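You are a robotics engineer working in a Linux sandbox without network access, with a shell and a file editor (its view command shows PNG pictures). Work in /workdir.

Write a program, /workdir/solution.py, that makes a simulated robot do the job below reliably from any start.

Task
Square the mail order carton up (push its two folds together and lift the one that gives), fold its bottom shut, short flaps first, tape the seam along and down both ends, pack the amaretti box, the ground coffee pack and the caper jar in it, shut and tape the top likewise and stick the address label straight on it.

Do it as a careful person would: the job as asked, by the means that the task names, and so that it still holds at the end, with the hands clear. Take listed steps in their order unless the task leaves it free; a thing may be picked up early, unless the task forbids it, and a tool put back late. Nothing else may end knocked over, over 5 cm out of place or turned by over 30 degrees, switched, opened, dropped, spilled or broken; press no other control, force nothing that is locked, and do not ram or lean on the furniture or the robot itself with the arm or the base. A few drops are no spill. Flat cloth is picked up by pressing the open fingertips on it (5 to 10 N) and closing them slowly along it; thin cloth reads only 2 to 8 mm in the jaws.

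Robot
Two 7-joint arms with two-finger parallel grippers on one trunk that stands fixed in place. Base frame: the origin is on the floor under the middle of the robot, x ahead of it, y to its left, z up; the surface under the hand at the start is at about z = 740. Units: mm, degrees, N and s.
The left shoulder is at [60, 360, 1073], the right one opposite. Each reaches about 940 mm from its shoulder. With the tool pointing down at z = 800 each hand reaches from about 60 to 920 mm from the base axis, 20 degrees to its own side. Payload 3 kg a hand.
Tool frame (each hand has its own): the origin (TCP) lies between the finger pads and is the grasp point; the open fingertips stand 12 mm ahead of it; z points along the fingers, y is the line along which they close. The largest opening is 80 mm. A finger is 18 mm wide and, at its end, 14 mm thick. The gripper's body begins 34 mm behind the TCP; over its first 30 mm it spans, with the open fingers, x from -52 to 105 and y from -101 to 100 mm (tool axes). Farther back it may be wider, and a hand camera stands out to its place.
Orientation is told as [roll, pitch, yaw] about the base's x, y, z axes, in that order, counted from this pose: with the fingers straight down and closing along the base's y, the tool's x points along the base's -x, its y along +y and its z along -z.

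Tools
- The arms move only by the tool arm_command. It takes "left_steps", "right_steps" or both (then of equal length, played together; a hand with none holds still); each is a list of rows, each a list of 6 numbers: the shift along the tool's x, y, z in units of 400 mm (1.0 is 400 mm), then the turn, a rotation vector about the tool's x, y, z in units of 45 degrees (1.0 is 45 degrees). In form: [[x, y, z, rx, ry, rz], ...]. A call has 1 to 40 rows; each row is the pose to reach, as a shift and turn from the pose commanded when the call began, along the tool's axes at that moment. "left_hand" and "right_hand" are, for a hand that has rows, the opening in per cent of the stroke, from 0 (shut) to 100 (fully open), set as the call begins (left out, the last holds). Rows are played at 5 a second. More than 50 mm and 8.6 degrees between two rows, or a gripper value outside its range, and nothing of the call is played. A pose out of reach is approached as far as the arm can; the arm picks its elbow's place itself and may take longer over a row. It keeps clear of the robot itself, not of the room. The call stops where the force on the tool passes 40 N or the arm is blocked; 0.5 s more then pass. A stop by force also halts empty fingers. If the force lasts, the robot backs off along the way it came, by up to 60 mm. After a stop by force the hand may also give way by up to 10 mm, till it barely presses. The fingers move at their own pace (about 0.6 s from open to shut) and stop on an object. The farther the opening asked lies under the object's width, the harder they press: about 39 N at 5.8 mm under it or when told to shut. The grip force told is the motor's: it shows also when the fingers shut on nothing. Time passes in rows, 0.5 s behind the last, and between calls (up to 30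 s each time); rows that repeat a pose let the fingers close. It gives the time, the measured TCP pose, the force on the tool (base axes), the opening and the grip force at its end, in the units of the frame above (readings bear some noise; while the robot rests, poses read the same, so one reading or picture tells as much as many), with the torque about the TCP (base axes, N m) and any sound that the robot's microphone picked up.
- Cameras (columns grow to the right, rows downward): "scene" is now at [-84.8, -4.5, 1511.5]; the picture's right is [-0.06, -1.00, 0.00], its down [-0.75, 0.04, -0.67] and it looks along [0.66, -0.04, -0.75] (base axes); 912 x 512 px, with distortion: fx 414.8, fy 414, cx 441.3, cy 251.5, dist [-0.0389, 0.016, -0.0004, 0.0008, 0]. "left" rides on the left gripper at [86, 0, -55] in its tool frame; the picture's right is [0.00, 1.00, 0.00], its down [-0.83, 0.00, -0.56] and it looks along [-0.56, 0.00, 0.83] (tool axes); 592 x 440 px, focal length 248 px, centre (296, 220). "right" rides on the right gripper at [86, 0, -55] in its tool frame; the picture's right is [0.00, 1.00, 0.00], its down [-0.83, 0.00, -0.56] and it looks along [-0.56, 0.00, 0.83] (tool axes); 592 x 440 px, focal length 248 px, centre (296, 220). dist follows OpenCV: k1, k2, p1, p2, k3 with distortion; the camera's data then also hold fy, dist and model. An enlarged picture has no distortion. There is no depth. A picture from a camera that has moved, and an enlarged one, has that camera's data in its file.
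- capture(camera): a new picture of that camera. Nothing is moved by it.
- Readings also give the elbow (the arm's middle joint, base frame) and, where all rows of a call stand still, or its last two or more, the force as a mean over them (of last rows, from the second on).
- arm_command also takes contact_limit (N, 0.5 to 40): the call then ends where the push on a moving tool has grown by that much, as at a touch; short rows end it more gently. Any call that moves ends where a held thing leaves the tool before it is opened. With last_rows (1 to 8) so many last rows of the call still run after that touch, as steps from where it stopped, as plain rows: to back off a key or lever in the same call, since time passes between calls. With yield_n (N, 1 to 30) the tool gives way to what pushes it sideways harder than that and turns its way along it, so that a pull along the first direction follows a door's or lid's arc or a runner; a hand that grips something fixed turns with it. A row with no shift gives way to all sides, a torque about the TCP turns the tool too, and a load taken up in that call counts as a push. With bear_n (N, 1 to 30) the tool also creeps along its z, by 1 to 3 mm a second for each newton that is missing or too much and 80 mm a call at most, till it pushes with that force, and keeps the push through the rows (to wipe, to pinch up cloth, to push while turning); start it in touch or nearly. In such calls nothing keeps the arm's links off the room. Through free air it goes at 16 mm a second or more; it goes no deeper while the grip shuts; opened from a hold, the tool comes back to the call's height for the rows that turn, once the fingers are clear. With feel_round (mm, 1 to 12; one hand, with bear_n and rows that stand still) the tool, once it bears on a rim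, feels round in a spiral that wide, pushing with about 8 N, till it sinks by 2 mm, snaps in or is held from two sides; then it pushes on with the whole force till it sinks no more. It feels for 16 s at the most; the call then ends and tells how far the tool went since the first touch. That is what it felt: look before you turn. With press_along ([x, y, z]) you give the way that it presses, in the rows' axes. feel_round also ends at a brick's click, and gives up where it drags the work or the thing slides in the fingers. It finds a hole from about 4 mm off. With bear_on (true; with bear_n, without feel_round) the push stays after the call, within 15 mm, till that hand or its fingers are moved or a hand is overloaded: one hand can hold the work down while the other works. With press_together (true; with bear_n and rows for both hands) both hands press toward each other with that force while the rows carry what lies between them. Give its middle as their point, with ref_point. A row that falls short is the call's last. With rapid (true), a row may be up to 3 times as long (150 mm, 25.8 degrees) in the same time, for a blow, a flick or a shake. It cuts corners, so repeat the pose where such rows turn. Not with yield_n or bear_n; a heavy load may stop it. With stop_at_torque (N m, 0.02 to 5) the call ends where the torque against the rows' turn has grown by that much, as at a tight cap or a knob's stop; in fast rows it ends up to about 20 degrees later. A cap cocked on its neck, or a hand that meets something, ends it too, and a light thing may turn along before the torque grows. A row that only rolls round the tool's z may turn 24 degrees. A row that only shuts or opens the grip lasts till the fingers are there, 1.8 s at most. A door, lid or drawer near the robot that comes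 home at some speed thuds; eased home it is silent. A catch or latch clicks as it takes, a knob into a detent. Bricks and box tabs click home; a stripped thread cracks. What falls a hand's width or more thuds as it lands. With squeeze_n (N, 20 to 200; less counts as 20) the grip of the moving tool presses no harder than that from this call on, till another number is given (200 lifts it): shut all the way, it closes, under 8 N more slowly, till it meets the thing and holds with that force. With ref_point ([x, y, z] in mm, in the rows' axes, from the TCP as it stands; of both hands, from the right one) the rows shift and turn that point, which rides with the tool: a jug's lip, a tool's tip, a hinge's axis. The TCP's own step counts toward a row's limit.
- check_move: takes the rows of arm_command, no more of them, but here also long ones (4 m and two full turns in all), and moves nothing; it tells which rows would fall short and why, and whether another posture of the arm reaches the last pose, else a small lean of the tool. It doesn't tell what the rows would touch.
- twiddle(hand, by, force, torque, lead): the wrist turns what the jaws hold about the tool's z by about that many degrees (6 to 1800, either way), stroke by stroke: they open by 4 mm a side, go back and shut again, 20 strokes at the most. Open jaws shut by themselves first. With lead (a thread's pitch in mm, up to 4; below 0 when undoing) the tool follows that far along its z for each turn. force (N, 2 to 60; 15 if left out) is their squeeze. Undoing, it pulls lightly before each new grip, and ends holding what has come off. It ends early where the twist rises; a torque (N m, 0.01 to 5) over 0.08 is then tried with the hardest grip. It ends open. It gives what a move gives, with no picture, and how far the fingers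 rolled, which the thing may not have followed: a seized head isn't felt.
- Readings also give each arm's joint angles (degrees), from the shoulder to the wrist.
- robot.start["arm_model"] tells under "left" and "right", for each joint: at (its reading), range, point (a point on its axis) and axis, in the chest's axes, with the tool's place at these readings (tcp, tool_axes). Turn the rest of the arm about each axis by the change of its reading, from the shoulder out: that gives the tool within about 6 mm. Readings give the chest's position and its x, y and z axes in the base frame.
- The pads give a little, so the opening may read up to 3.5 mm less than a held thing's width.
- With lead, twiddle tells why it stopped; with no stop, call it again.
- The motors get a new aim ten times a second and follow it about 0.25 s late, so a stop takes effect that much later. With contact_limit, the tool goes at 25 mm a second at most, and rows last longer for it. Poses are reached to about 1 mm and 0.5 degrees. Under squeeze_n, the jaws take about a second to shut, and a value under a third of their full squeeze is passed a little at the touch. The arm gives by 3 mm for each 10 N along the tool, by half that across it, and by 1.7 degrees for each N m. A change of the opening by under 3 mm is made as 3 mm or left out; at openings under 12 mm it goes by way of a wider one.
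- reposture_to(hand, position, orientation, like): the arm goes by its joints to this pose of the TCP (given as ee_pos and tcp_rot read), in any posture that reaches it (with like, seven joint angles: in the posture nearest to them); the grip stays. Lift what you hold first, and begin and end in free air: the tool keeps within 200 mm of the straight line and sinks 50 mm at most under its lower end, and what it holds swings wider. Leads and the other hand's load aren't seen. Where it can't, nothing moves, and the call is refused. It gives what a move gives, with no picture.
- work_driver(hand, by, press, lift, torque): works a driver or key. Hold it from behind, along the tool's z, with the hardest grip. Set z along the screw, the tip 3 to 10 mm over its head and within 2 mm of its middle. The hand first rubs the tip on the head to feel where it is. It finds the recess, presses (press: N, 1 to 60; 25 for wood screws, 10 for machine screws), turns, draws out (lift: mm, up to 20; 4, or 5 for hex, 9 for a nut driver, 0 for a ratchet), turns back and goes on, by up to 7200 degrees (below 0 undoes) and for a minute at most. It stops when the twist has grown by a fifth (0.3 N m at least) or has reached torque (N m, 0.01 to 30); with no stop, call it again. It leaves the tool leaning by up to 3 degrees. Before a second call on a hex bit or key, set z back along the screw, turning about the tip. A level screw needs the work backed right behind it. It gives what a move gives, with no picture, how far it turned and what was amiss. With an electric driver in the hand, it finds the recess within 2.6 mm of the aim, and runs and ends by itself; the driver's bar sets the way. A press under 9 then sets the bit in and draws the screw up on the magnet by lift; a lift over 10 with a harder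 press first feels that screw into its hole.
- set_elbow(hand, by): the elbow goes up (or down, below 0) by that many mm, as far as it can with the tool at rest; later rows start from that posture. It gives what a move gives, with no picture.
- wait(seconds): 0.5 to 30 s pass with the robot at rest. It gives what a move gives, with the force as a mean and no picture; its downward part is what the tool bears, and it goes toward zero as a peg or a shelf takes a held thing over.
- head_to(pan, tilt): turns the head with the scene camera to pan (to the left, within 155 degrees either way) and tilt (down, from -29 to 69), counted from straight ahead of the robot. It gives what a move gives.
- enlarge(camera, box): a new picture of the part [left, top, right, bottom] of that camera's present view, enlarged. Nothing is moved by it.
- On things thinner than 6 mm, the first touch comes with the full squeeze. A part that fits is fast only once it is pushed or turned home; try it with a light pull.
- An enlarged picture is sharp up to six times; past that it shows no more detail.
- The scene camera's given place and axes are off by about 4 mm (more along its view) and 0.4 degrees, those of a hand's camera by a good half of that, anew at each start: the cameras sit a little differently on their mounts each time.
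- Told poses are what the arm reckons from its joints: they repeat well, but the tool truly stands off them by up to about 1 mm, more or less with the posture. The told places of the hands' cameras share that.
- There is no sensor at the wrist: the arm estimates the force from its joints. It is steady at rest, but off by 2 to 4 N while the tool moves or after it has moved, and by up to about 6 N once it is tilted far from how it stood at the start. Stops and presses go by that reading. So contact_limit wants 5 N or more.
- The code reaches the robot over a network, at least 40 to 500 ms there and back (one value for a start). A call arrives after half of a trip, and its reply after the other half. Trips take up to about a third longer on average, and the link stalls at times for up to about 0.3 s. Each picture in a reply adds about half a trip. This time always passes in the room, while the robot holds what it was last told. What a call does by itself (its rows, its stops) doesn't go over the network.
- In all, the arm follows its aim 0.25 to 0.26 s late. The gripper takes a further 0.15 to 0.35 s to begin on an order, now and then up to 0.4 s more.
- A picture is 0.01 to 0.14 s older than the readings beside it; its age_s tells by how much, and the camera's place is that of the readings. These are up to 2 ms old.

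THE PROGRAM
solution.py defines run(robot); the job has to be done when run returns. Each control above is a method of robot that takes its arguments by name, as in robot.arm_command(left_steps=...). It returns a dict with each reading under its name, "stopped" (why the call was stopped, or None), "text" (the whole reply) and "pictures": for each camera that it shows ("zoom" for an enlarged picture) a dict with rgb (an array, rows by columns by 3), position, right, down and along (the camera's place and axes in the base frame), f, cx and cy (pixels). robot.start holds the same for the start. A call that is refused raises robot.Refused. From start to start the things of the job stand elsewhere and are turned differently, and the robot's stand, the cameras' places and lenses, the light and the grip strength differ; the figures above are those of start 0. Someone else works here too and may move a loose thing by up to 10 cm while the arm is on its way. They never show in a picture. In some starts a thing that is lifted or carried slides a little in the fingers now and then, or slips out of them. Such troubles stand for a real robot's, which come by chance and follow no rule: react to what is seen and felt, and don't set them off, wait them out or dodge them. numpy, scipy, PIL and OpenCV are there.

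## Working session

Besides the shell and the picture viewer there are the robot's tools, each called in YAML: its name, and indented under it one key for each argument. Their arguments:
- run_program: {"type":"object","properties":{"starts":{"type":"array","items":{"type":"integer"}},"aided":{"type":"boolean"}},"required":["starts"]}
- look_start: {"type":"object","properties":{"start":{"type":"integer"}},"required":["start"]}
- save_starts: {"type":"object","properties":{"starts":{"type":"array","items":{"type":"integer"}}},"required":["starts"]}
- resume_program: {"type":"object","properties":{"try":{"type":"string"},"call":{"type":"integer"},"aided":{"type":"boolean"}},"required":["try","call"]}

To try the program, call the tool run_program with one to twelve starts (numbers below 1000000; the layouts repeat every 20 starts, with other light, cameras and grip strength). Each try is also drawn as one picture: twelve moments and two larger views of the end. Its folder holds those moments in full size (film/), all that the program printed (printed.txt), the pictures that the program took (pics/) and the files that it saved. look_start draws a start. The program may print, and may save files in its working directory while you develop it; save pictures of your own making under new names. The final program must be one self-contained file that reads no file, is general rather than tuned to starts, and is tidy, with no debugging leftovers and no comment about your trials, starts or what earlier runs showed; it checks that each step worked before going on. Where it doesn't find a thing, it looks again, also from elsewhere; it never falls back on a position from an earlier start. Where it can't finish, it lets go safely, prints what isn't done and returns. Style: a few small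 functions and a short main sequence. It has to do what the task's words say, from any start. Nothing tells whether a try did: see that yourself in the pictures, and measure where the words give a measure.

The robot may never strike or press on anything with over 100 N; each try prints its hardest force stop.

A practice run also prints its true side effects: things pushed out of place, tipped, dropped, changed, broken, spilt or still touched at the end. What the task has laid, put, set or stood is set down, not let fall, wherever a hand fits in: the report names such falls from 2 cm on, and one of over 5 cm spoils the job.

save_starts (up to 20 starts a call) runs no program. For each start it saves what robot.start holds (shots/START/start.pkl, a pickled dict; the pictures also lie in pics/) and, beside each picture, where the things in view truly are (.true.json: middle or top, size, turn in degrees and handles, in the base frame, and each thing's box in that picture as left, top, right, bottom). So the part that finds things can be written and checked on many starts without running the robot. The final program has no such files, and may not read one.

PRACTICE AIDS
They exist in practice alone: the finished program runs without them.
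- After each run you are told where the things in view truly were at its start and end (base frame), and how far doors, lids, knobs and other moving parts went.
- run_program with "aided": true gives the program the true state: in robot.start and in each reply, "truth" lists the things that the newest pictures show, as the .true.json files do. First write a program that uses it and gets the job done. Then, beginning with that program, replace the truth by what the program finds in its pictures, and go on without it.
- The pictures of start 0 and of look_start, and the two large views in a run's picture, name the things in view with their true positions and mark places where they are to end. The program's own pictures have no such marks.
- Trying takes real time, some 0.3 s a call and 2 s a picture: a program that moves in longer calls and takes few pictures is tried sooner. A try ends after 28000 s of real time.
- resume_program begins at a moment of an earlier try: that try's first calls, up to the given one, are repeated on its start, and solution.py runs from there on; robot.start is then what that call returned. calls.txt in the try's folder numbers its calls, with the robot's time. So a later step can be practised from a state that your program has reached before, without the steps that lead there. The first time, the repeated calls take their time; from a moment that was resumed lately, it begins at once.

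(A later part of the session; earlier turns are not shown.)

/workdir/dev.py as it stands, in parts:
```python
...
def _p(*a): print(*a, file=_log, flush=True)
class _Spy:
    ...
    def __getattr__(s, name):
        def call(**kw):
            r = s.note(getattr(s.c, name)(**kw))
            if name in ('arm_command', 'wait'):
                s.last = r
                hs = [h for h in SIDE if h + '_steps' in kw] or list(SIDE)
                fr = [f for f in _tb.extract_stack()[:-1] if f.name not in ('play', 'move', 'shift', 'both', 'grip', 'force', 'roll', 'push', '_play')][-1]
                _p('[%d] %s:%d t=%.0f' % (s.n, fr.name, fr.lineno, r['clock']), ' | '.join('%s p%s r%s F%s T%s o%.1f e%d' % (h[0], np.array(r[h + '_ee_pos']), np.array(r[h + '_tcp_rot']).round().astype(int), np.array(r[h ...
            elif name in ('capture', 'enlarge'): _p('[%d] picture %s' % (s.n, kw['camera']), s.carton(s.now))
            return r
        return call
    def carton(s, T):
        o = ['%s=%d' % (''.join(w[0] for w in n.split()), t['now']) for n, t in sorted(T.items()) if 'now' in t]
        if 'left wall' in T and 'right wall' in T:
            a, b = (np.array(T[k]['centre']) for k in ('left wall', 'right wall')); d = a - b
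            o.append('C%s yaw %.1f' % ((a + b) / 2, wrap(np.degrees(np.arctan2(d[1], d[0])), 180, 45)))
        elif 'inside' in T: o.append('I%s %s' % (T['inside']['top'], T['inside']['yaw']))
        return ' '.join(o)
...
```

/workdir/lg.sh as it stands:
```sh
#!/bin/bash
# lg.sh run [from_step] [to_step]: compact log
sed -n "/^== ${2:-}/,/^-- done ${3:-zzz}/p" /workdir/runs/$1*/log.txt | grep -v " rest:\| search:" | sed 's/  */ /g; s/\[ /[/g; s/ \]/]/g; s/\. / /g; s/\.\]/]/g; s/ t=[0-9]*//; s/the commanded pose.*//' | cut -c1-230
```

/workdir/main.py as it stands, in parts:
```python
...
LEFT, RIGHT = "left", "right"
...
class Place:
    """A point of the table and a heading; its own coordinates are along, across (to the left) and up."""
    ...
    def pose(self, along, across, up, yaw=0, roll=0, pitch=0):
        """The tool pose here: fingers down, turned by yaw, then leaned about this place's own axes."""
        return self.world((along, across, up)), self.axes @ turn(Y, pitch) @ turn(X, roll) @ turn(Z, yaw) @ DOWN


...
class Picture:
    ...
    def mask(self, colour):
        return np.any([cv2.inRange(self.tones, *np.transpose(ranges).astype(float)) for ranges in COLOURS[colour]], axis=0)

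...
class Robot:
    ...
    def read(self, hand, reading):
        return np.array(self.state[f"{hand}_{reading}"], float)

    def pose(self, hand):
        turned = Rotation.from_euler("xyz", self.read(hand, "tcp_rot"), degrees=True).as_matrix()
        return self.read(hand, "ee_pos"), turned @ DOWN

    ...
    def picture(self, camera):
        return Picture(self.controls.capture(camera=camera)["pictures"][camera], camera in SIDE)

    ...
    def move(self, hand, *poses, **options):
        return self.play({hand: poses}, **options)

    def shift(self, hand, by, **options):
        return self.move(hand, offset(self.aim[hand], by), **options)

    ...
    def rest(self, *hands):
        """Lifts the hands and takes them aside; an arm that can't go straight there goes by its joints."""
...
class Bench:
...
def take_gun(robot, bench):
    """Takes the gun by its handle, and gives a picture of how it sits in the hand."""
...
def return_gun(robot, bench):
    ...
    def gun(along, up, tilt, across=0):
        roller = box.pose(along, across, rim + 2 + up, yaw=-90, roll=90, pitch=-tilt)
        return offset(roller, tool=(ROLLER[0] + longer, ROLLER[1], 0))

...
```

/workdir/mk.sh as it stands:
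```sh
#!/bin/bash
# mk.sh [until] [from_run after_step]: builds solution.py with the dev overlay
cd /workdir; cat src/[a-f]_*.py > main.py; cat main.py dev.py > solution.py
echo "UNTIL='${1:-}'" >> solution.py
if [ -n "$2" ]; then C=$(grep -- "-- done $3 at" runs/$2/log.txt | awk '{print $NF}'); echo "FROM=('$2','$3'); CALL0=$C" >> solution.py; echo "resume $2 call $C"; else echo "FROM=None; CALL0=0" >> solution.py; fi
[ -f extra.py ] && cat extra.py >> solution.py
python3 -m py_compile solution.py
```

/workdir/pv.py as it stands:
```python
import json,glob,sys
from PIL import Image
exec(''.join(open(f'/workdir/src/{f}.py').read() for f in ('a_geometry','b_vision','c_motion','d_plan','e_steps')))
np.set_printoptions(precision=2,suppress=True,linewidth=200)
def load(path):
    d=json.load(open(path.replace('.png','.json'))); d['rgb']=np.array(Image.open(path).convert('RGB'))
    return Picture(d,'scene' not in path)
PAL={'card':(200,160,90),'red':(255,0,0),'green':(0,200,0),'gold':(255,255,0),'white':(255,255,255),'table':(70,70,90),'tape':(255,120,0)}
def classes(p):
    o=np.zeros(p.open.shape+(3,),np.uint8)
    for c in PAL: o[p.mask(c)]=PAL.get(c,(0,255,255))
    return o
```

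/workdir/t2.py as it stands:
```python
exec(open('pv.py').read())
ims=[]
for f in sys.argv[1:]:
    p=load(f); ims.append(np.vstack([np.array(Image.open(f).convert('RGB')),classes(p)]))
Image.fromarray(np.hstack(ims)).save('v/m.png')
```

```bash
cd /workdir && ./lg.sh 054_start9 tape_top tape_top | grep -E "run_tape|take_gun|saw" | sed 's/ l p.*| r/ r/' | sed -n 1,8p;  sed -n 100,125p runs/052_start9/log.txt | cut -c1-10 >/dev/null; grep -E "run_tape|take_gun|saw" runs/052_start9/log.txt | sed 's/  */ /g; s/ l p.*| r/ r/' | head -30 | cut -c1-150; python3 - <<'E'
import json
T=json.load(open('/workdir/runs/055_start0/truth.json'))
for k in ('201','205','209','238','246'):
    for n,t in T[k].items():
        if 'gun' in n: print(k,t)
T=json.load(open('/workdir/runs/055_start3/truth.json'))
for k in ('128','132','136','171','206'):
    for n,t in T[k].items():
        if 'gun' in n: print(k,t)
E
```

```text
 saw carton (552.2 -168.8 9.4) [] match 0.97
 saw tape gun (632.5 -566.1 9.9) err -0.5 -0.1 -0.1 match 0.42
[257] run_tape:925 r p[729.1 -138.9 990.3] r[89 90 8] F[-2.8 -0.2 -4.2] T[-19 4 -39] o21.9 e1225 
[258] run_tape:926 r p[712.2 -141.2 990.3] r[60 90 -20] F[-2.5 0.4 -4.8] T[-14 12 -45] o21.9 e1239 
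[259] run_tape:927 r p[704 -143.1 990.4] r[88 89 7] F[2 1.4 -4.8] T[6 -69 -33] o22.2 e1245 
[260] run_tape:928 r p[661 -150 1055] r[90 80 9] F[-3 -0.3 -5.4] T[-8 -2 -49] o21.9 e1305 
[261] run_tape:929 r p[661 -149.6 1054.8] r[90 80 10] F[-3.4 0.1 -6] T[-5 1 -51] o21.9 e1305 
[262] run_tape:931 r p[661 -149.4 1053.4] r[91 80 10] F[-3.3 0.2 -5] T[-16 4 -46] o21.9 e1303 
 saw carton (547.8 -176.0 8.8) [] match 0.97
205 {'name': 'red tape gun', 'centre': [631.0, -574.0, 769.0], 'size': [307.0, 125.0, 58.0], 'yaw': 21.0, 'tilt': 0, 'foot_top_z': [740.0, 798.0], 'handles': [[551.0, -624.0, 769.0]]}
209 {'name': 'red tape gun', 'centre': [744.0, -140.0, 1027.0], 'size': [307.0, 125.0, 58.0], 'yaw': 70.0, 'tilt': 90, 'foot_top_z': [872.0, 1181.0], 'handles': [[727.0, -144.0, 1120.0]]}
128 {'name': 'red tape gun', 'centre': [771.0, -620.0, 769.0], 'size': [307.0, 125.0, 58.0], 'yaw': -4.0, 'tilt': 0, 'foot_top_z': [740.0, 798.0], 'handles': [[677.0, -631.0, 769.0]]}
132 {'name': 'red tape gun', 'centre': [772.0, -620.0, 769.0], 'size': [307.0, 125.0, 58.0], 'yaw': -4.0, 'tilt': 0, 'foot_top_z': [740.0, 798.0], 'handles': [[678.0, -630.0, 769.0]]}
136 {'name': 'red tape gun', 'centre': [726.0, -126.0, 1025.0], 'size': [307.0, 125.0, 58.0], 'yaw': 100.0, 'tilt': 109, 'foot_top_z': [870.0, 1180.0], 'handles': [[714.0, -159.0, 1114.0]]}
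171 {'name': 'red tape gun', 'centre': [729.0, -143.0, 1023.0], 'size': [307.0, 125.0, 58.0], 'yaw': 43.0, 'tilt': 90, 'foot_top_z': [869.0, 1177.0], 'handles': [[711.0, -146.0, 1117.0]]}
206 {'name': 'red tape gun', 'centre': [725.0, -128.0, 1023.0], 'size': [307.0, 125.0, 58.0], 'yaw': 100.0, 'tilt': 109, 'foot_top_z': [868.0, 1178.0], 'handles': [[713.0, -160.0, 1112.0]]}
```

View /workdir/runs/055_start0/film.png

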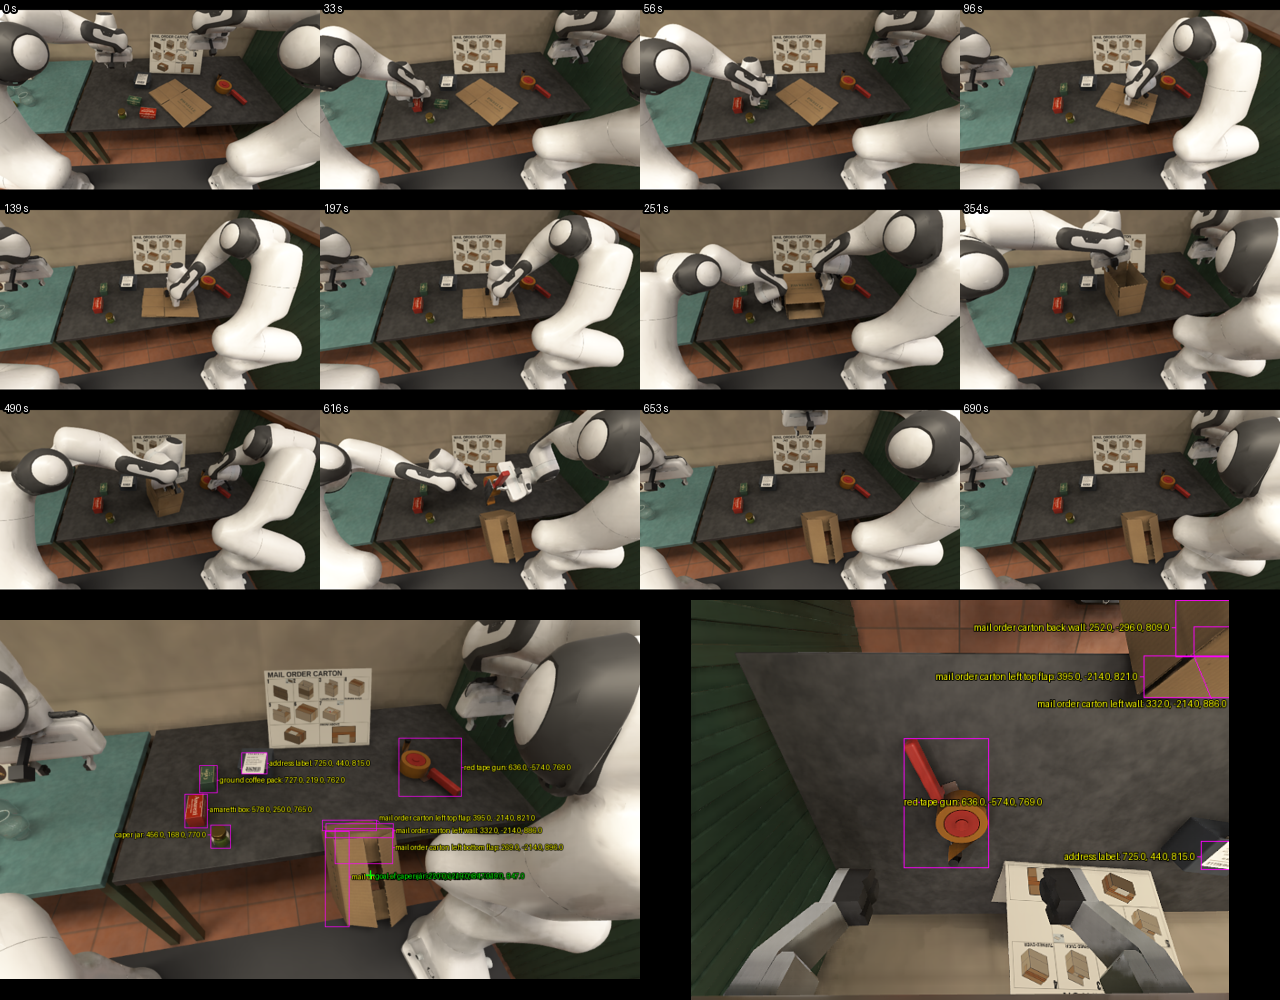

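```bash
cd /workdir && grep -c . runs/05[0-4]_start9/log.txt; grep -hE "run_tape|take_gun|saw|tape_seam" runs/051_start9/log.txt | sed 's/  */ /g; s/ l p.*| r/ r/' | tail -36 | cut -c1-130; echo ======; ./lg.sh 055_start0 tape_bottom | sed -n 60,125p | grep -E "run_tape|take_gun|saw|held|slid|TROUB"| sed 's/ l p.*| r/ r/' | cut -c1-170
```

```text
runs/050_start9/log.txt:3
runs/051_start9/log.txt:192
runs/052_start9/log.txt:39
runs/053_start9/log.txt:119
runs/054_start9/log.txt:105
 saw flat carton (560.1 -209.7 90.1) err 0.1 0.3 0.1 match 0.98
 saw carton (559.1 -204.4 90.1) [40.] match 0.98
 saw carton (558.6 -204.4 90.1) [39.6] match 0.98
 saw carton (558.0 -172.2 90.0) [26.2] match 0.96
 saw carton (560.0 -171.8 81.5) [88.6] match 0.89
 saw carton (548.0 -176.8 13.6) [80.4] match 0.86
 saw carton (547.0 -178.0 9.4) [] match 0.91
 saw carton (546.5 -178.0 8.8) [] match 0.93
 saw tape gun (633.7 -566.7 9.6) err -0.3 -0.7 -0.4 match 0.41
[105] run_tape:916 t=260 r p[ 723.7 -150.2 1064.8] r[77 90 -4] F[-2.9 -1.2 -4.2] T[-32 8 -46] o21.9 
[106] run_tape:917 t=262 r p[ 706.6 -152.7 1064.1] r[83 90 2] F[-2.7 1.1 -4.9] T[-10 7 -43] o21.9 
[107] run_tape:918 t=263 r p[ 699. -154.3 1064.6] r[90 89 8] F[ 0.7 2.4 -4.9] T[ 9 -73 -68] o22.2 
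[108] run_tape:919 t=269 r p[ 655.3 -160.9 1130.4] r[90 80 9] F[-2.8 -0.9 -3.3] T[-21 17 -49] o21.9 
[109] run_tape:920 t=270 r p[ 655.4 -160.9 1130.1] r[90 80 8] F[-2.8 -0.7 -3.6] T[-19 18 -50] o21.9 
[110] run_tape:922 t=271 r p[ 655.7 -160.8 1128.4] r[90 80 8] F[-2.6 -1.2 -3.7] T[-25 20 -44] o21.9 
[111] run_tape:923 t=272 r p[ 655.7 -160.7 1128.4] r[90 80 8] F[-2.6 -1.1 -3.7] T[-24 19 -44] o21.9 
[112] run_tape:922 t=273 r p[ 656.2 -160.9 1127.2] r[90 80 9] F[-2.5 -1.6 -1.4] T[-29 11 -46] o21.9 
[113] run_tape:923 t=274 r p[ 655.9 -160.8 1127.1] r[90 80 9] F[-2.4 -1.4 -0.8] T[-30 11 -46] o21.9 
[114] run_tape:922 t=275 r p[ 655.8 -160.8 1127.1] r[90 80 9] F[-2.3 -1.7 3.3] T[-32 12 -45] o21.9 
[115] run_tape:923 t=276 r p[ 655.8 -160.8 1127.1] r[90 80 9] F[-2.4 -1.7 3.7] T[-32 12 -46] o21.9 
[116] run_tape:922 t=277 r p[ 656.5 -161. 1127.1] r[90 80 9] F[-3.1 -1.3 5.9] T[-32 25 -46] o21.9 
[117] run_tape:923 t=278 r p[ 656.5 -161. 1127.1] r[90 80 9] F[-3.1 -1.3 5.9] T[-33 24 -47] o21.9 
[118] run_tape:928 t=280 r p[ 618.6 -166.1 1127. ] r[91 80 10] F[-0.8 -1.1 7.2] T[-11 -10 -45] o21.9 
[119] run_tape:929 t=282 l p[ 475.2 -191. 968.6] r[0 0 9] F[-0.7 0.6 0.1] T[ -6 -26 26] o32.1 
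[120] run_tape:930 t=284 l p[ 449.9 -21.4 1027.3] r[0 0 9] F[-1.9 1. 0.7] T[ 4 -43 29] o79.5 
[121] run_tape:931 t=292 r p[ 454.7 -191.7 1125.9] r[91 74 10] F[-1.9 2. 4.9] T[ -9 -11 -46] o21.9 
[122] run_tape:932 t=296 l p[562.9 -83.4 988. ] r[ 0 -40 -81] F[0.1 1.5 0.1] T[-2 -4 21] o79.5 
[123] run_tape:933 t=297 l p[ 568. -114. 953.5] r[ 0 -40 -81] F[-0.6 0.3 0.9] T[21 6 22] o79.5 
[124] run_tape:934 t=300 l p[ 567.8 -113.7 943.7] r[ 0 -41 -81] F[-3.7 0.6 15. ] T[ -4 -11 49] o79.5 
[125] run_tape:935 t=308 r p[ 335. -210.5 1062.7] r[90 49 9] F[-6.8 0.5 -4.3] T[-28 85 -61] o22.2 
[126] run_tape:935 t=311 r p[ 329.3 -211.1 1033. ] r[90 47 9] F[-6.1 0.8 -4.9] T[-17 75 -47] o22.2 
[127] run_tape:937 t=315 r p[ 379.9 -202.6 1061.5] r[90 67 9] F[-13.3 -1.6 8.1] T[-56 99 -51] o22.5 
[128] run_tape:938 t=317 r p[ 363.4 -206.4 1058.7] r[90 66 9] F[-2.8 -0.2 -3.7] T[-28 19 -49] o22.8 
[129] run_tape:939 t=319 r p[ 353. -276.6 1078.6] r[90 66 9] F[-3. 1.5 -3.1] T[-29 22 -44] o22.5 
[130] run_tape:940 t=320 l p[567.8 -93.8 965.8] r[ 0 -40 -81] F[-0.8 1.4 -0.8] T[-35 -31 38] o79.5 
[131] run_tape:941 t=322 r p[ 354.1 -426.1 1139.1] r[90 66 8] F[-1. 1.4 -6.2] T[ 2 23 -24] o22.5 
======
 held at (551.5 -174.2 10.5) match 0.91
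 saw tape gun (631.7 -576.5 20.8) match 0.40
[259] take_gun:939 r p[600.7 -605.5 826.7] r[0 0 21] F[1 -0.1 -1.2] T[21 7 11] o52.0 e1307 
[260] take_gun:940 r p[600.7 -605.1 767.4] r[0 0 21] F[1 0.3 -0.7] T[11 -9 -3] o52.0 e1276 
[261] take_gun:941 r p[600.4 -604.9 767.3] r[0 0 21] F[-0.6 -1.5 -1] T[23 -12 14] o21.9 e1276 
[263] run_tape:985 r p[600.3 -605.2 827.4] r[0 0 21] F[0.7 -1 -3.3] T[2 19 -8] o21.9 e1309 
[264] run_tape:986 r p[599.7 -606.5 1026.4] r[0 0 21] F[-0.5 -1.1 -5] T[6 18 -12] o21.9 e1368 
[265] run_tape:987 r p[727.4 -141.5 1064.4] r[127 89 48] F[-1.5 2 -4.6] T[18 7 -17] o21.9 e1253 
 slid 0.045 of 46033
[267] run_tape:989 r p[710.3 -145.2 1064.4] r[66 90 -13] F[-2.9 2 -4.2] T[13 1 -11] o21.9 e1268 
[268] run_tape:990 r p[702.5 -147.2 1064.5] r[96 90 16] F[-1.9 3.3 -6.1] T[25 -22 -33] o21.9 e1275 
[269] run_tape:991 r p[659.8 -154.9 1129.3] r[91 80 11] F[-3.5 3.2 -6.7] T[37 10 -38] o21.9 e1326 
[270] run_tape:992 r p[659.9 -154.8 1129.2] r[91 80 11] F[-3.4 3.2 -6.9] T[36 10 -39] o21.9 e1326 
[271] run_tape:994 r p[659.7 -154.8 1128.1] r[91 80 11] F[-3.8 2.6 -6.2] T[22 -14 -42] o21.9 e1325 
[272] run_tape:995 r p[659.7 -154.8 1127.9] r[91 80 11] F[-3.7 2.5 -6.2] T[20 -12 -39] o21.9 e1325 
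[273] run_tape:994 r p[660.7 -155.2 1126.2] r[91 80 11] F[-3.4 1.3 -5.7] T[31 -7 -32] o21.9 e1324 
[274] run_tape:995 r p[660.6 -155.2 1126.2] r[91 80 11] F[-3.4 1.5 -5.8] T[34 -6 -34] o21.9 e1324 
[275] run_tape:994 r p[660.8 -154.9 1125] r[91 80 11] F[-2.1 1.6 -4.2] T[38 -4 -31] o21.9 e1324 
[276] run_tape:995 r p[660.7 -154.9 1125] r[91 80 11] F[-1.9 1.8 -3.6] T[38 -7 -29] o21.9 e1324 
[277] run_tape:994 r p[661 -154.9 1124.5] r[91 80 11] F[-2.1 2.6 -1.7] T[36 -18 -47] o21.9 e1323 
[278] run_tape:995 r p[661 -154.9 1124.4] r[91 80 11] F[-1.9 2.8 -1.3] T[37 -22 -49] o21.9 e1323 
[279] run_tape:994 r p[661.8 -154.8 1122.8] r[91 79 12] F[0.1 3.2 -0.2] T[21 -32 -34] o21.9 e1322 
[280] run_tape:995 r p[661.6 -154.6 1122.5] r[91 79 11] F[-0.5 3.1 -0.8] T[22 -35 -37] o21.9 e1323 
[281] run_tape:994 r p[662.4 -154.6 1121.1] r[91 79 11] F[0 2 -1.2] T[37 -64 -39] o21.9 e1322 
[282] run_tape:995 r p[662.3 -154.5 1121] r[90 79 11] F[-0.3 1.8 -1.3] T[35 -62 -45] o21.9 e1322 
[283] run_tape:994 r p[662.1 -154.3 1119.5] r[90 79 11] F[0 2.4 -1.9] T[29 -71 -43] o21.9 e1322 
[284] run_tape:995 r p[662 -154.2 1119.3] r[90 79 11] F[-0.4 2.5 -2.2] T[28 -65 -43] o21.9 e1320 
[285] run_tape:994 r p[662.8 -154.2 1118.2] r[91 79 11] F[-0.3 2.9 -1] T[38 -54 -27] o21.9 e1321 
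[286] run_tape:995 r p[662.8 -154.2 1118.2] r[91 79 11] F[-0.2 2.8 -1] T[35 -53 -27] o21.9 e1321 
[287] run_tape:994 r p[662.7 -154.1 1118.2] r[91 79 11] F[-0.1 2.3 1.3] T[34 -55 -29] o21.9 e1321 
[288] run_tape:995 r p[662.6 -154.1 1118.2] r[91 79 11] F[0 2.4 1.3] T[32 -55 -28] o21.9 e1321 
[289] run_tape:1000 r p[625.5 -161.5 1117.2] r[91 78 11] F[4.2 4.5 0.3] T[59 -124 -15] o24.8 e1341 
[290] run_tape:1001 l p[482 -192.8 969.6] r[0 0 10] F[1.3 -0.1 0.3] T[-21 0 -12] o32.1 e1274 
[291] run_tape:1002 l p[451.8 -26.2 1028.4] r[0 0 10] F[0.5 0.8 -0.4] T[-42 -8 8] o79.7 e1383 
[292] run_tape:1003 r p[460.7 -191.7 1114.6] r[91 75 12] F[-3.2 1.8 -4.8] T[8 15 -29] o21.9 e1395 
[293] run_tape:1004 l p[564.4 -81.5 988.6] r[0 -40 -80] F[1.9 1.2 -0.1] T[-40 10 -16] o79.7 e1273 
[294] run_tape:1005 l p[569.9 -110.9 953.8] r[0 -40 -79] F[3 1.7 0.4] T[-36 30 -39] o79.7 e1253 
[295] run_tape:1006 l p[570.5 -110.2 937] r[0 -40 -79] F[3.2 1.7 -0.3] T[-41 42 -35] o79.7 e1246 
[296] run_tape:1007 r p[341.3 -213.4 1051.7] r[90 46 10] F[-2.9 1.7 -4.4] T[14 22 -18] o21.9 e1399 
[297] run_tape:1007 r p[341.4 -213.7 1026.3] r[90 46 10] F[-1 2.9 -5] T[22 28 -11] o21.9 e1398 
[298] run_tape:1009 r p[391.7 -204.4 1050.7] r[90 66 11] F[-3.5 2.9 -4.5] T[5 7 -30] o21.9 e1395 
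[299] run_tape:1010 r p[372.6 -207.8 1050.8] r[90 66 11] F[-4 2.9 -5.9] T[23 27 -46] o21.9 e1398 
[300] run_tape:1011 r p[362.3 -278.1 1070.5] r[90 66 11] F[-2.6 1.9 -4.6] T[19 23 -24] o21.9 e1399 
[301] run_tape:1012 l p[569.8 -91.1 967] r[0 -40 -79] F[2.8 0.8 0.6] T[-11 4 -27] o79.7 e1262 
[302] run_tape:1013 r p[361.8 -428.1 1130.4] r[90 66 10] F[-3.8 3.4 -5.6] T[18 20 -29] o21.9 e1394 
```

```bash
cd /workdir && for s in 0 1 2 3; do stat -c '%n %y' runs/055_start$s/after_make_room.pkl runs/055_start$s/log.txt runs/055_start$s/film.png | cut -c1-70; done; ./lg.sh 055_start0 make_room make_room | grep -E "saw|slide|TROUB" | cut -c1-150 | head -48
```

```text
runs/055_start0/after_make_room.pkl 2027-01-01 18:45:10.883197078 +000
runs/055_start0/log.txt 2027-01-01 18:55:09.323421610 +0000
runs/055_start0/film.png 1970-01-01 00:00:00.000000000 +0000
runs/055_start1/after_make_room.pkl 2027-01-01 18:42:56.043394809 +000
runs/055_start1/log.txt 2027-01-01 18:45:06.395399573 +0000
runs/055_start1/film.png 1970-01-01 00:00:00.000000000 +0000
runs/055_start2/after_make_room.pkl 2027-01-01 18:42:55.932829792 +000
runs/055_start2/log.txt 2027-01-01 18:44:58.867399298 +0000
runs/055_start2/film.png 1970-01-01 00:00:00.000000000 +0000
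runs/055_start3/after_make_room.pkl 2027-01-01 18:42:41.220308729 +000
runs/055_start3/log.txt 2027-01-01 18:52:03.675414825 +0000
runs/055_start3/film.png 1970-01-01 00:00:00.000000000 +0000
 saw flat carton (573.9 -211.2 34.3) match 0.98
 saw amaretti box (454.3 3.8 79.6) err -0.7 -3.2 -0.4 match 0.97
 saw flat carton (575.9 -211.5 34.1) err 3.8 -1.6 1.1 match 0.98
 saw ground coffee pack (562.0 91.7 73.7) err -1.0 -3.3 -0.3 match 0.95
 saw flat carton (575.6 -211.8 34.0) err 3.5 -2.0 1.0 match 0.98
[40] slide_flat_carton:723 r p[558.5 -223.5 780.3] r[0 0 34] F[0.8 -2.4 0.2] T[31 2 -9] o70.0 e1317 
[41] slide_flat_carton:724 r p[559.2 -223.3 764.9] r[0 0 34] F[1.2 -1.3 0.5] T[24 4 -7] o70.0 e1307 
[42] slide_flat_carton:726 r p[545.2 -244.2 765] r[0 0 90] F[0.5 -1.4 8.9] T[33 2 -16] o69.7 e1310 
[43] slide_flat_carton:727 r p[544.6 -245.5 840.8] r[0 0 90] F[1.5 -2.7 -0.9] T[43 7 -3] o70.0 e1352 
 saw flat carton (554.4 -220.3 57.3) err 1.2 -2.4 0.3 match 0.98
[46] slide_flat_carton:723 r p[543.5 -236.5 779.4] r[0 0 57] F[0.2 -0.8 0.8] T[24 3 1] o70.0 e1320 
[47] slide_flat_carton:724 r p[543.7 -237.4 765.2] r[0 0 57] F[-0.3 -1.6 0.6] T[24 -7 10] o70.0 e1311 
[48] slide_flat_carton:726 r p[546.4 -243.1 764.9] r[0 0 90] F[1.3 0.2 11] T[34 43 -21] o70.0 e1307 
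[49] slide_flat_carton:727 r p[545.2 -245.1 839.6] r[0 0 90] F[0.8 -0.2 -2] T[8 14 -8] o70.0 e1348 
 saw flat carton (549.6 -226.0 71.3) err 2.0 -2.1 0.3 match 0.99
[52] slide_flat_carton:723 r p[543.1 -244.2 780.4] r[0 0 72] F[0.2 -1.5 1.5] T[34 1 -15] o70.0 e1319 
[53] slide_flat_carton:724 r p[543.2 -244.9 765.1] r[0 0 72] F[0.2 -1.6 0.5] T[30 -7 -15] o70.0 e1309 
[54] slide_flat_carton:726 r p[546.2 -243.3 764.9] r[0 0 90] F[-1.2 0.5 12.1] T[10 12 -15] o70.0 e1306 
[55] slide_flat_carton:727 r p[544.4 -244.7 840.3] r[0 0 90] F[1.1 -1.5 -0.2] T[33 0 -5] o70.0 e1349 
 saw flat carton (547.7 -226.6 74.4) err 1.4 -2.5 0.4 match 0.99
[58] slide_flat_carton:723 r p[543 -245.7 779.9] r[0 0 74] F[-1.1 -2.1 0.1] T[40 -14 -3] o70.0 e1318 
[59] slide_flat_carton:724 r p[542.4 -246 765] r[0 0 74] F[-0.7 -0.9 0.5] T[37 7 -10] o70.0 e1309 
[60] slide_flat_carton:726 r p[546.1 -243.7 764.8] r[0 0 90] F[-1.3 0.8 9.3] T[32 11 -19] o70.0 e1304 
[61] slide_flat_carton:727 r p[545 -244.8 840.9] r[0 0 90] F[0.7 -1.7 0.5] T[31 11 0] o70.0 e1348 
 saw flat carton (550.1 -225.5 76.2) err 3.2 -1.8 0.2 match 0.99
[64] slide_flat_carton:723 r p[545.1 -244.6 779.6] r[0 0 76] F[1.3 -1.7 -1.4] T[41 5 -20] o70.0 e1315 
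[65] slide_flat_carton:724 r p[545.5 -244.3 764.8] r[0 0 76] F[-0.8 -0.9 0.4] T[27 -30 -2] o70.0 e1307 
[66] slide_flat_carton:726 r p[546.6 -244.7 765] r[0 0 90] F[-0.6 0.6 10.7] T[33 14 -17] o69.9 e1304 
[67] slide_flat_carton:727 r p[544.4 -246.1 840] r[0 0 90] F[0.6 -1.6 -1.9] T[32 -6 4] o70.0 e1348 
 saw flat carton (548.1 -228.1 79.5) err 2.4 -2.5 0.5 match 0.99
[70] slide_flat_carton:723 r p[545.1 -247.9 779.5] r[0 0 80] F[-0.2 -3.8 0] T[62 -2 -3] o70.0 e1316 
[71] slide_flat_carton:724 r p[545.3 -248.1 764.8] r[0 0 79] F[1 -0.7 0.1] T[3 -3 -1] o70.0 e1307 
[72] slide_flat_carton:726 r p[546.1 -243.5 765] r[0 0 90] F[-0.6 0.8 11.4] T[2 8 -7] o69.9 e1305 
[73] slide_flat_carton:727 r p[544.7 -245 839.9] r[0 0 90] F[1.1 -0.5 0.3] T[20 3 -8] o70.0 e1348 
!! TROUBLE <run_path>.Trouble: the flat carton won't slide
 saw flat carton (549.1 -227.2 81.0) err 4.2 -2.4 1.0 match 0.99
[83] slide_flat_carton:723 r p[545.2 -246.1 780.1] r[0 0 81] F[0.5 -0.9 -0.7] T[29 -8 -4] o70.0 e1304 
[84] slide_flat_carton:724 r p[546.4 -246.9 765.2] r[0 0 81] F[0.9 -2.1 -0.8] T[23 -9 4] o70.0 e1294 
[85] slide_flat_carton:726 r p[546 -243.7 764.8] r[0 0 90] F[1.7 -0.9 8] T[23 0 -17] o69.9 e1293 
[86] slide_flat_carton:727 r p[544.1 -245.5 840.7] r[0 0 90] F[0.2 -1.5 -0.6] T[32 4 -17] o70.0 e1338 
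 saw flat carton (548.8 -227.1 81.7) err 3.5 -2.1 0.7 match 0.99
[89] slide_flat_carton:723 r p[545.6 -245.9 779.7] r[0 0 82] F[0.7 -1.3 0.4] T[30 -5 4] o70.0 e1305 
[90] slide_flat_carton:724 r p[546.5 -246 764.8] r[0 0 82] F[1.8 -0.7 1.8] T[22 5 -6] o70.0 e1296 
[91] slide_flat_carton:726 r p[546 -244 765.1] r[0 0 90] F[-0.1 0.4 8.6] T[16 5 -23] o69.9 e1294 
[92] slide_flat_carton:727 r p[544.7 -245.5 840.5] r[0 0 90] F[0.6 -1 -1] T[44 -19 -11] o70.0 e1339 
 saw flat carton (547.8 -227.6 83.9) err 2.9 -2.2 0.9 match 0.99
[95] slide_flat_carton:723 r p[545.1 -246.5 780.3] r[0 0 84] F[-0.2 0.4 0.5] T[13 5 5] o70.0 e1308 
[96] slide_flat_carton:724 r p[545.5 -246.8 765.2] r[0 0 84] F[0.8 -0.8 0.9] T[24 5 -15] o70.0 e1298 
```

```bash
cd /workdir && python3 - <<'E'
p='dev.py'; s=open(p).read()
s=s.replace("o%.1f e%d' % (","o%.1f g%d e%d' % (").replace("r[h + '_opening'], r[h + '_elbow'][2])","r[h + '_opening'], r[h + '_finger_force'], r[h + '_elbow'][2])")
s=s.replace("""            elif name in ('capture', 'enlarge'): _p('[%d] picture %s' % (s.n, kw['camera']), s.carton(s.now))""",
"""            elif name in ('capture', 'enlarge'):
                _p('[%d] picture %s' % (s.n, kw['camera']), s.carton(s.now), s.gun(s.now))
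                d = dict(list(r['pictures'].values())[-1] if name == 'enlarge' else r['pictures'][kw['camera']]); f = 'p%03d_%s' % (s.n, kw['camera'])
                cv2.imwrite(f + '.png', d.pop('rgb')[:, :, 2::-1]); _json.dump(d, open(f + '.json', 'w'), default=lambda v: np.asarray(v).tolist())""")
s=s.replace("    def carton(s, T):","""    def gun(s, T):
        t = T.get('red tape gun')
        return 'gun%s y%d t%d h%s' % (t['centre'], t['yaw'], t['tilt'], t['handles'][0]) if t and t['centre'][2] > 775 else ''
    def carton(s, T):""")
open(p,'w').write(s)
E
cat > extra.py <<'E'
def tape_bottom(robot, bench):
    global GUN_GRIP
    robot.rest(RIGHT)
    for gx, early in ((-40, 0), (-40, 1), (-32, 0), (-32, 1), (-32, 1)):
        GUN_GRIP = (gx, -16, 29)
        _p('--- grip', gx, early)
        take_gun(robot, bench)
        g = bench.gun
        if early:
            robot.move(RIGHT, g.pose(gx, -16, 45), g.pose(gx, -16, 80, roll=35), g.pose(gx, -16, 150, roll=70), step=16)
        else:
            robot.shift(RIGHT, 60 * Z, step=10); robot.picture(RIGHT)
            robot.shift(RIGHT, 200 * Z)
        robot.picture(RIGHT)
        robot.move(RIGHT, Place(640, -500).pose(0, 0, 330, yaw=-90, roll=90))
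        robot.picture(RIGHT)
        return_gun(robot, bench)
STEPS = tuple(tape_bottom if s.__name__ == 'tape_bottom' else s for s in STEPS)
RETRY = False
E
./mk.sh tape_bottom 055_start3 fold_long_bottom_flaps
```

```text
resume 055_start3 call 114
```

resume_program:
  try: "055_start3"
  call: 114
  aided: true

```text
start 3: the program ran to its end; ended at 341 s after 26 calls; force stops 0; side effects: parcel gun is still touched; picture: runs/056_start3/film.png
truly, at the start (base frame, mm): mail order carton middle [531.0, -133.0, 742.0], turned -67.0 degrees; amaretti box middle [442.0, 70.0, 765.0], turned -83.0 degrees; mail order carton inside top [485.0, -152.0, 818.0], turned -67.0 degrees; ground coffee pack middle [538.0, 68.0, 762.0], turned -64.0 degrees; caper jar middle [614.0, 214.0, 770.0], turned -123.0 degrees; address label middle [682.0, 86.0, 815.0], turned -79.0 degrees; label feeder middle [708.0, 90.0, 777.0], turned -79.0 degrees; mail order carton back wall middle [589.0, -271.0, 751.0], turned to 178.0 degrees (shut 90.0, open 0.0); mail order carton back bottom flap middle [502.0, -307.0, 751.0], turned to 0.0 degrees (shut 90.0, open 0.0); mail order carton back top flap middle [675.0, -235.0, 751.0], turned to 0.0 degrees (shut 90.0, open 0.0); mail order carton front bottom flap middle [445.0, -169.0, 742.0], turned to 0.0 degrees (shut 90.0, open 0.0); mail order carton left wall middle [518.0, -100.0, 748.0], turned to 2.0 degrees (shut 90.0, open 0.0); mail order carton left bottom flap middle [435.0, -135.0, 748.0], turned to 0.0 degrees (shut 90.0, open 0.0); mail order carton left top flap middle [601.0, -66.0, 748.0], turned to 0.0 degrees (shut 90.0, open 0.0); mail order carton front top flap middle [618.0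, -97.0, 742.0], turned to 0.0 degrees (shut 90.0, open 0.0)
truly, at the end (base frame, mm): mail order carton middle [523.0, -105.0, 871.0], turned -169.0 degrees; amaretti box middle [488.0, 160.0, 765.0], turned -1.0 degrees; ground coffee pack middle [489.0, 310.0, 762.0], turned 0.0 degrees; caper jar middle [614.0, 214.0, 770.0], turned -123.0 degrees; address label middle [682.0, 86.0, 815.0], turned -79.0 degrees; red tape gun middle [771.0, -625.0, 884.0], turned -4.0 degrees; mail order carton back wall middle [546.0, -257.0, 871.0], turned to 92.6 degrees (shut 90.0, open 0.0); mail order carton back top flap middle [546.0, -257.0, 778.0], turned to 0.7 degrees (shut 90.0, open 0.0); carton leaflet middle [954.0, -248.0, 873.0], turned -88.0 degrees; mail order carton back bottom flap middle [541.0, -232.0, 955.0], turned to 43.4 degrees (shut 90.0, open 0.0)
truly, parts that move: mail order carton back wall turns from 90 (shut) to 0 (open) degrees: 178 at the start, 45 to 178 on the way, 92.6 at the end; mail order carton back bottom flap turns from 90 (shut) to 0 (open) degrees: 0 at the start, -13.4 to 87.3 on the way, 43.4 at the end; mail order carton back top flap turns from 90 (shut) to 0 (open) degrees: 0 at the start, -0.8 to 1.2 on the way, 0.7 at the end; mail order carton front bottom flap turns from 90 (shut) to 0 (open) degrees: 0 at the start, -2.2 to 86.8 on the way, 43.2 at the end; mail order carton left wall turns from 90 (shut) to 0 (open) degrees: 2 at the start, 2 to 135 on the way, 87.4 at the end; mail order carton left bottom flap turns from 90 (shut) to 0 (open) degrees: 0 at the start, -0.3 to 170.3 on the way, 101.9 at the end; mail order carton left top flap turns from 90 (shut) to 0 (open) degrees: 0 at the start, -1.5 to 0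 on the way, -1.4 at the end; mail order carton front top flap turns from 90 (shut) to 0 (open) degrees: 0 at the start, 0 to 2 on the way, 1 at the end
FAILED in tape_bottom call 139 OutOfReach('a pose is out of reach')
clock 340.1 real 63 s
```

```bash
cd /workdir; ./lg.sh 056_start3 | cut -c1-200 | sed 's/bbf=.*gun\[/gun[/' | head -40
```

```text
== tape_bottom
--- grip -40 0
[117] picture right bbf=43 bw=92 I[538.0, -181.0, 921.0] -169.0 
 saw tape gun (769.2 -619.7 -4.0) err -1.8 0.3 -0.0 match 0.45
[118] take_gun:939 r p[727.6 -632 828.2] r[0 0 -4] F[0.1 -1 -1.2] T[16 -10 -22] o52.1 g0 e1222 
[119] take_gun:940 r p[728 -631.8 768.3] r[0 0 -4] F[2.2 -1.3 -0.7] T[25 15 1] o52.1 g0 e1189 
[120] take_gun:941 r p[728 -631.7 768.5] r[0 0 -4] F[2.1 -2.1 -0.9] T[4 -11 -11] o22.1 g26 e1189 
[121] picture right btf=0 bw=92 I[538.0, -181.0, 921.0] -169.0 
[122] tape_bottom:1319 r p[727.7 -631.8 827.9] r[0 0 -4] F[1 -2 -4.2] T[29 27 -6] o22.1 g25 e1222 
[123] picture right btf=0 bw=92 I[538.0, -181.0, 921.0] -169.0 gun[771.0, -618.0, 828.0] y-4 t0 h[677.0, -628.0, 829.0]
[124] tape_bottom:1320 r p[727.6 -631.6 1028] r[0 0 -4] F[1.9 -2 -6.5] T[25 43 -2] o22.1 g25 e1289 
[125] picture right gun[769.0, -618.0, 1015.0] y-4 t18 h[680.0, -629.0, 1044.0]
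[126] tape_bottom:1322 r p[639.7 -499.3 1069.1] r[160 90 70] F[-4.3 -6.1 -3.5] T[-9 -4 -40] o22.1 g25 e1276 
[127] picture right gun[657.0, -485.0, 1029.0] y90 t109 h[640.0, -515.0, 1117.0]
[128] return_gun:953 r p[727.9 -632.2 799.6] r[0 0 -4] F[1.4 -1.4 -3.3] T[18 -1 -3] o22.1 g25 e1208 
[129] return_gun:954 r p[728.2 -631.4 770.4] r[0 0 -4] F[-0.6 0.5 1.9] T[-17 -14 10] o22.1 g26 e1189 
[130] return_gun:955 r p[728.2 -631.6 770.6] r[0 0 -4] F[1.7 -0.5 0.1] T[11 11 -3] o52.1 g0 e1189 
[131] return_gun:956 r p[728.2 -631.6 828.4] r[0 0 -4] F[1 -1.9 -1.1] T[26 0 -25] o52.1 g0 e1223 
--- grip -40 1
[134] picture right bbf=43 bw=92 I[538.0, -181.0, 921.0] -169.0 
 saw tape gun (769.5 -617.6 -4.0) err -2.5 0.4 -0.0 match 0.45
[135] take_gun:939 r p[727.3 -630.4 829.9] r[0 0 -4] F[2.3 -1.1 -2.9] T[22 19 -16] o52.1 g0 e1225 
[136] take_gun:940 r p[727.8 -629.7 768.1] r[0 0 -4] F[1 -1.7 -1.5] T[25 7 -8] o52.1 g0 e1189 
[137] take_gun:941 r p[727.7 -629.9 768] r[0 0 -4] F[0.5 -1.2 -0.5] T[32 37 -11] o22.1 g26 e1189 
[138] picture right btf=0 bw=92 I[538.0, -181.0, 921.0] -169.0 
[139] tape_bottom:1317 r p[727 -628.6 868.8] r[60 1 -4] F[-2.1 -3.8 -3.1] T[20 25 -12] o22.1 g26 e1039 
Traceback (most recent call last):
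 File "solution.py", line 1277, in run
 DO(step, robot, bench)
 ~~^^^^^^^^^^^^^^^^^^^^
 File "solution.py", line 1289, in DO
 def DO(step, robot, bench): attempt(step, robot, bench) if RETRY else step(robot, bench)
 ~~~~^^^^^^^^^^^^^^
 File "solution.py", line 1317, in tape_bottom
 robot.move(RIGHT, g.pose(gx, -16, 45), g.pose(gx, -16, 80, roll=35), g.pose(gx, -16, 150, roll=70), step=16)
 ~~~~~~~~~~^^^^^^^^^^^^^^^^^^^^^^^^^^^^^^^^^^^^^^^^^^^^^^^^^^^^^^^^^^^^^^^^^^^^^^^^^^^^^^^^^^^^^^^^^^^^^^^^^^
 File "solution.py", line 417, in move
 return self.play({hand: poses}, **options)
 ~~~~~~~~~^^^^^^^^^^^^^^^^^^^^^^^^^^
 File "solution.py", line 403, in play
```

```bash
cd /workdir; cat > t3.py <<'E'
exec(open('pv.py').read())
for f in ['runs/056_start3/p121_right.png','runs/056_start3/p123_right.png','runs/056_start3/p125_right.png','runs/056_start3/p127_right.png','runs/055_start3/pics/168_right.png']:
    p=load(f); m=cv2.medianBlur(p.mask('red').astype(np.uint8),5)
    out=[]
    for r in list(range(0,240,40))+list(range(240,380,10)):
        c=np.flatnonzero(m[r]); out.append('%d:%d-%d'%(r,c[0],c[-1]) if len(c) else '%d:-'%r)
    print(f[-14:],' '.join(out))
E
python3 t3.py; python3 t2.py runs/056_start3/p123_right.png runs/056_start3/p125_right.png runs/056_start3/p127_right.png
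```

```text
p121_right.png 0:198-372 40:205-367 80:211-361 120:218-356 160:225-350 200:231-345 240:238-340 250:240-339 260:241-338 270:243-336 280:244-335 290:245-333 300:248-332 310:252-331 320:252-329 330:253-328 340:257-326 350:262-323 360:266-322 370:271-317
p123_right.png 0:197-372 40:204-367 80:212-361 120:219-357 160:225-350 200:232-345 240:238-339 250:240-339 260:241-337 270:243-336 280:245-335 290:246-332 300:249-332 310:252-331 320:253-329 330:253-328 340:257-325 350:262-323 360:267-322 370:270-328
p125_right.png 0:36-474 40:55-460 80:72-449 120:88-439 160:105-432 200:118-421 240:149-403 250:157-396 260:167-393 270:177-387 280:190-379 290:200-372 300:201-365 310:209-360 320:218-353 330:227-347 340:236-340 350:245-332 360:254-318 370:-
p127_right.png 0:37-474 40:56-460 80:73-448 120:89-439 160:105-431 200:119-420 240:150-402 250:157-393 260:167-386 270:176-376 280:184-375 290:198-368 300:215-361 310:224-354 320:231-349 330:238-344 340:244-340 350:245-323 360:255-319 370:272-306
/168_right.png 0:47-477 40:72-463 80:77-450 120:93-441 160:110-432 200:125-420 240:157-401 250:166-395 260:174-388 270:181-382 280:190-376 290:199-369 300:211-362 310:220-354 320:228-349 330:233-344 340:241-336 350:252-325 360:219-305 370:295-295
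```

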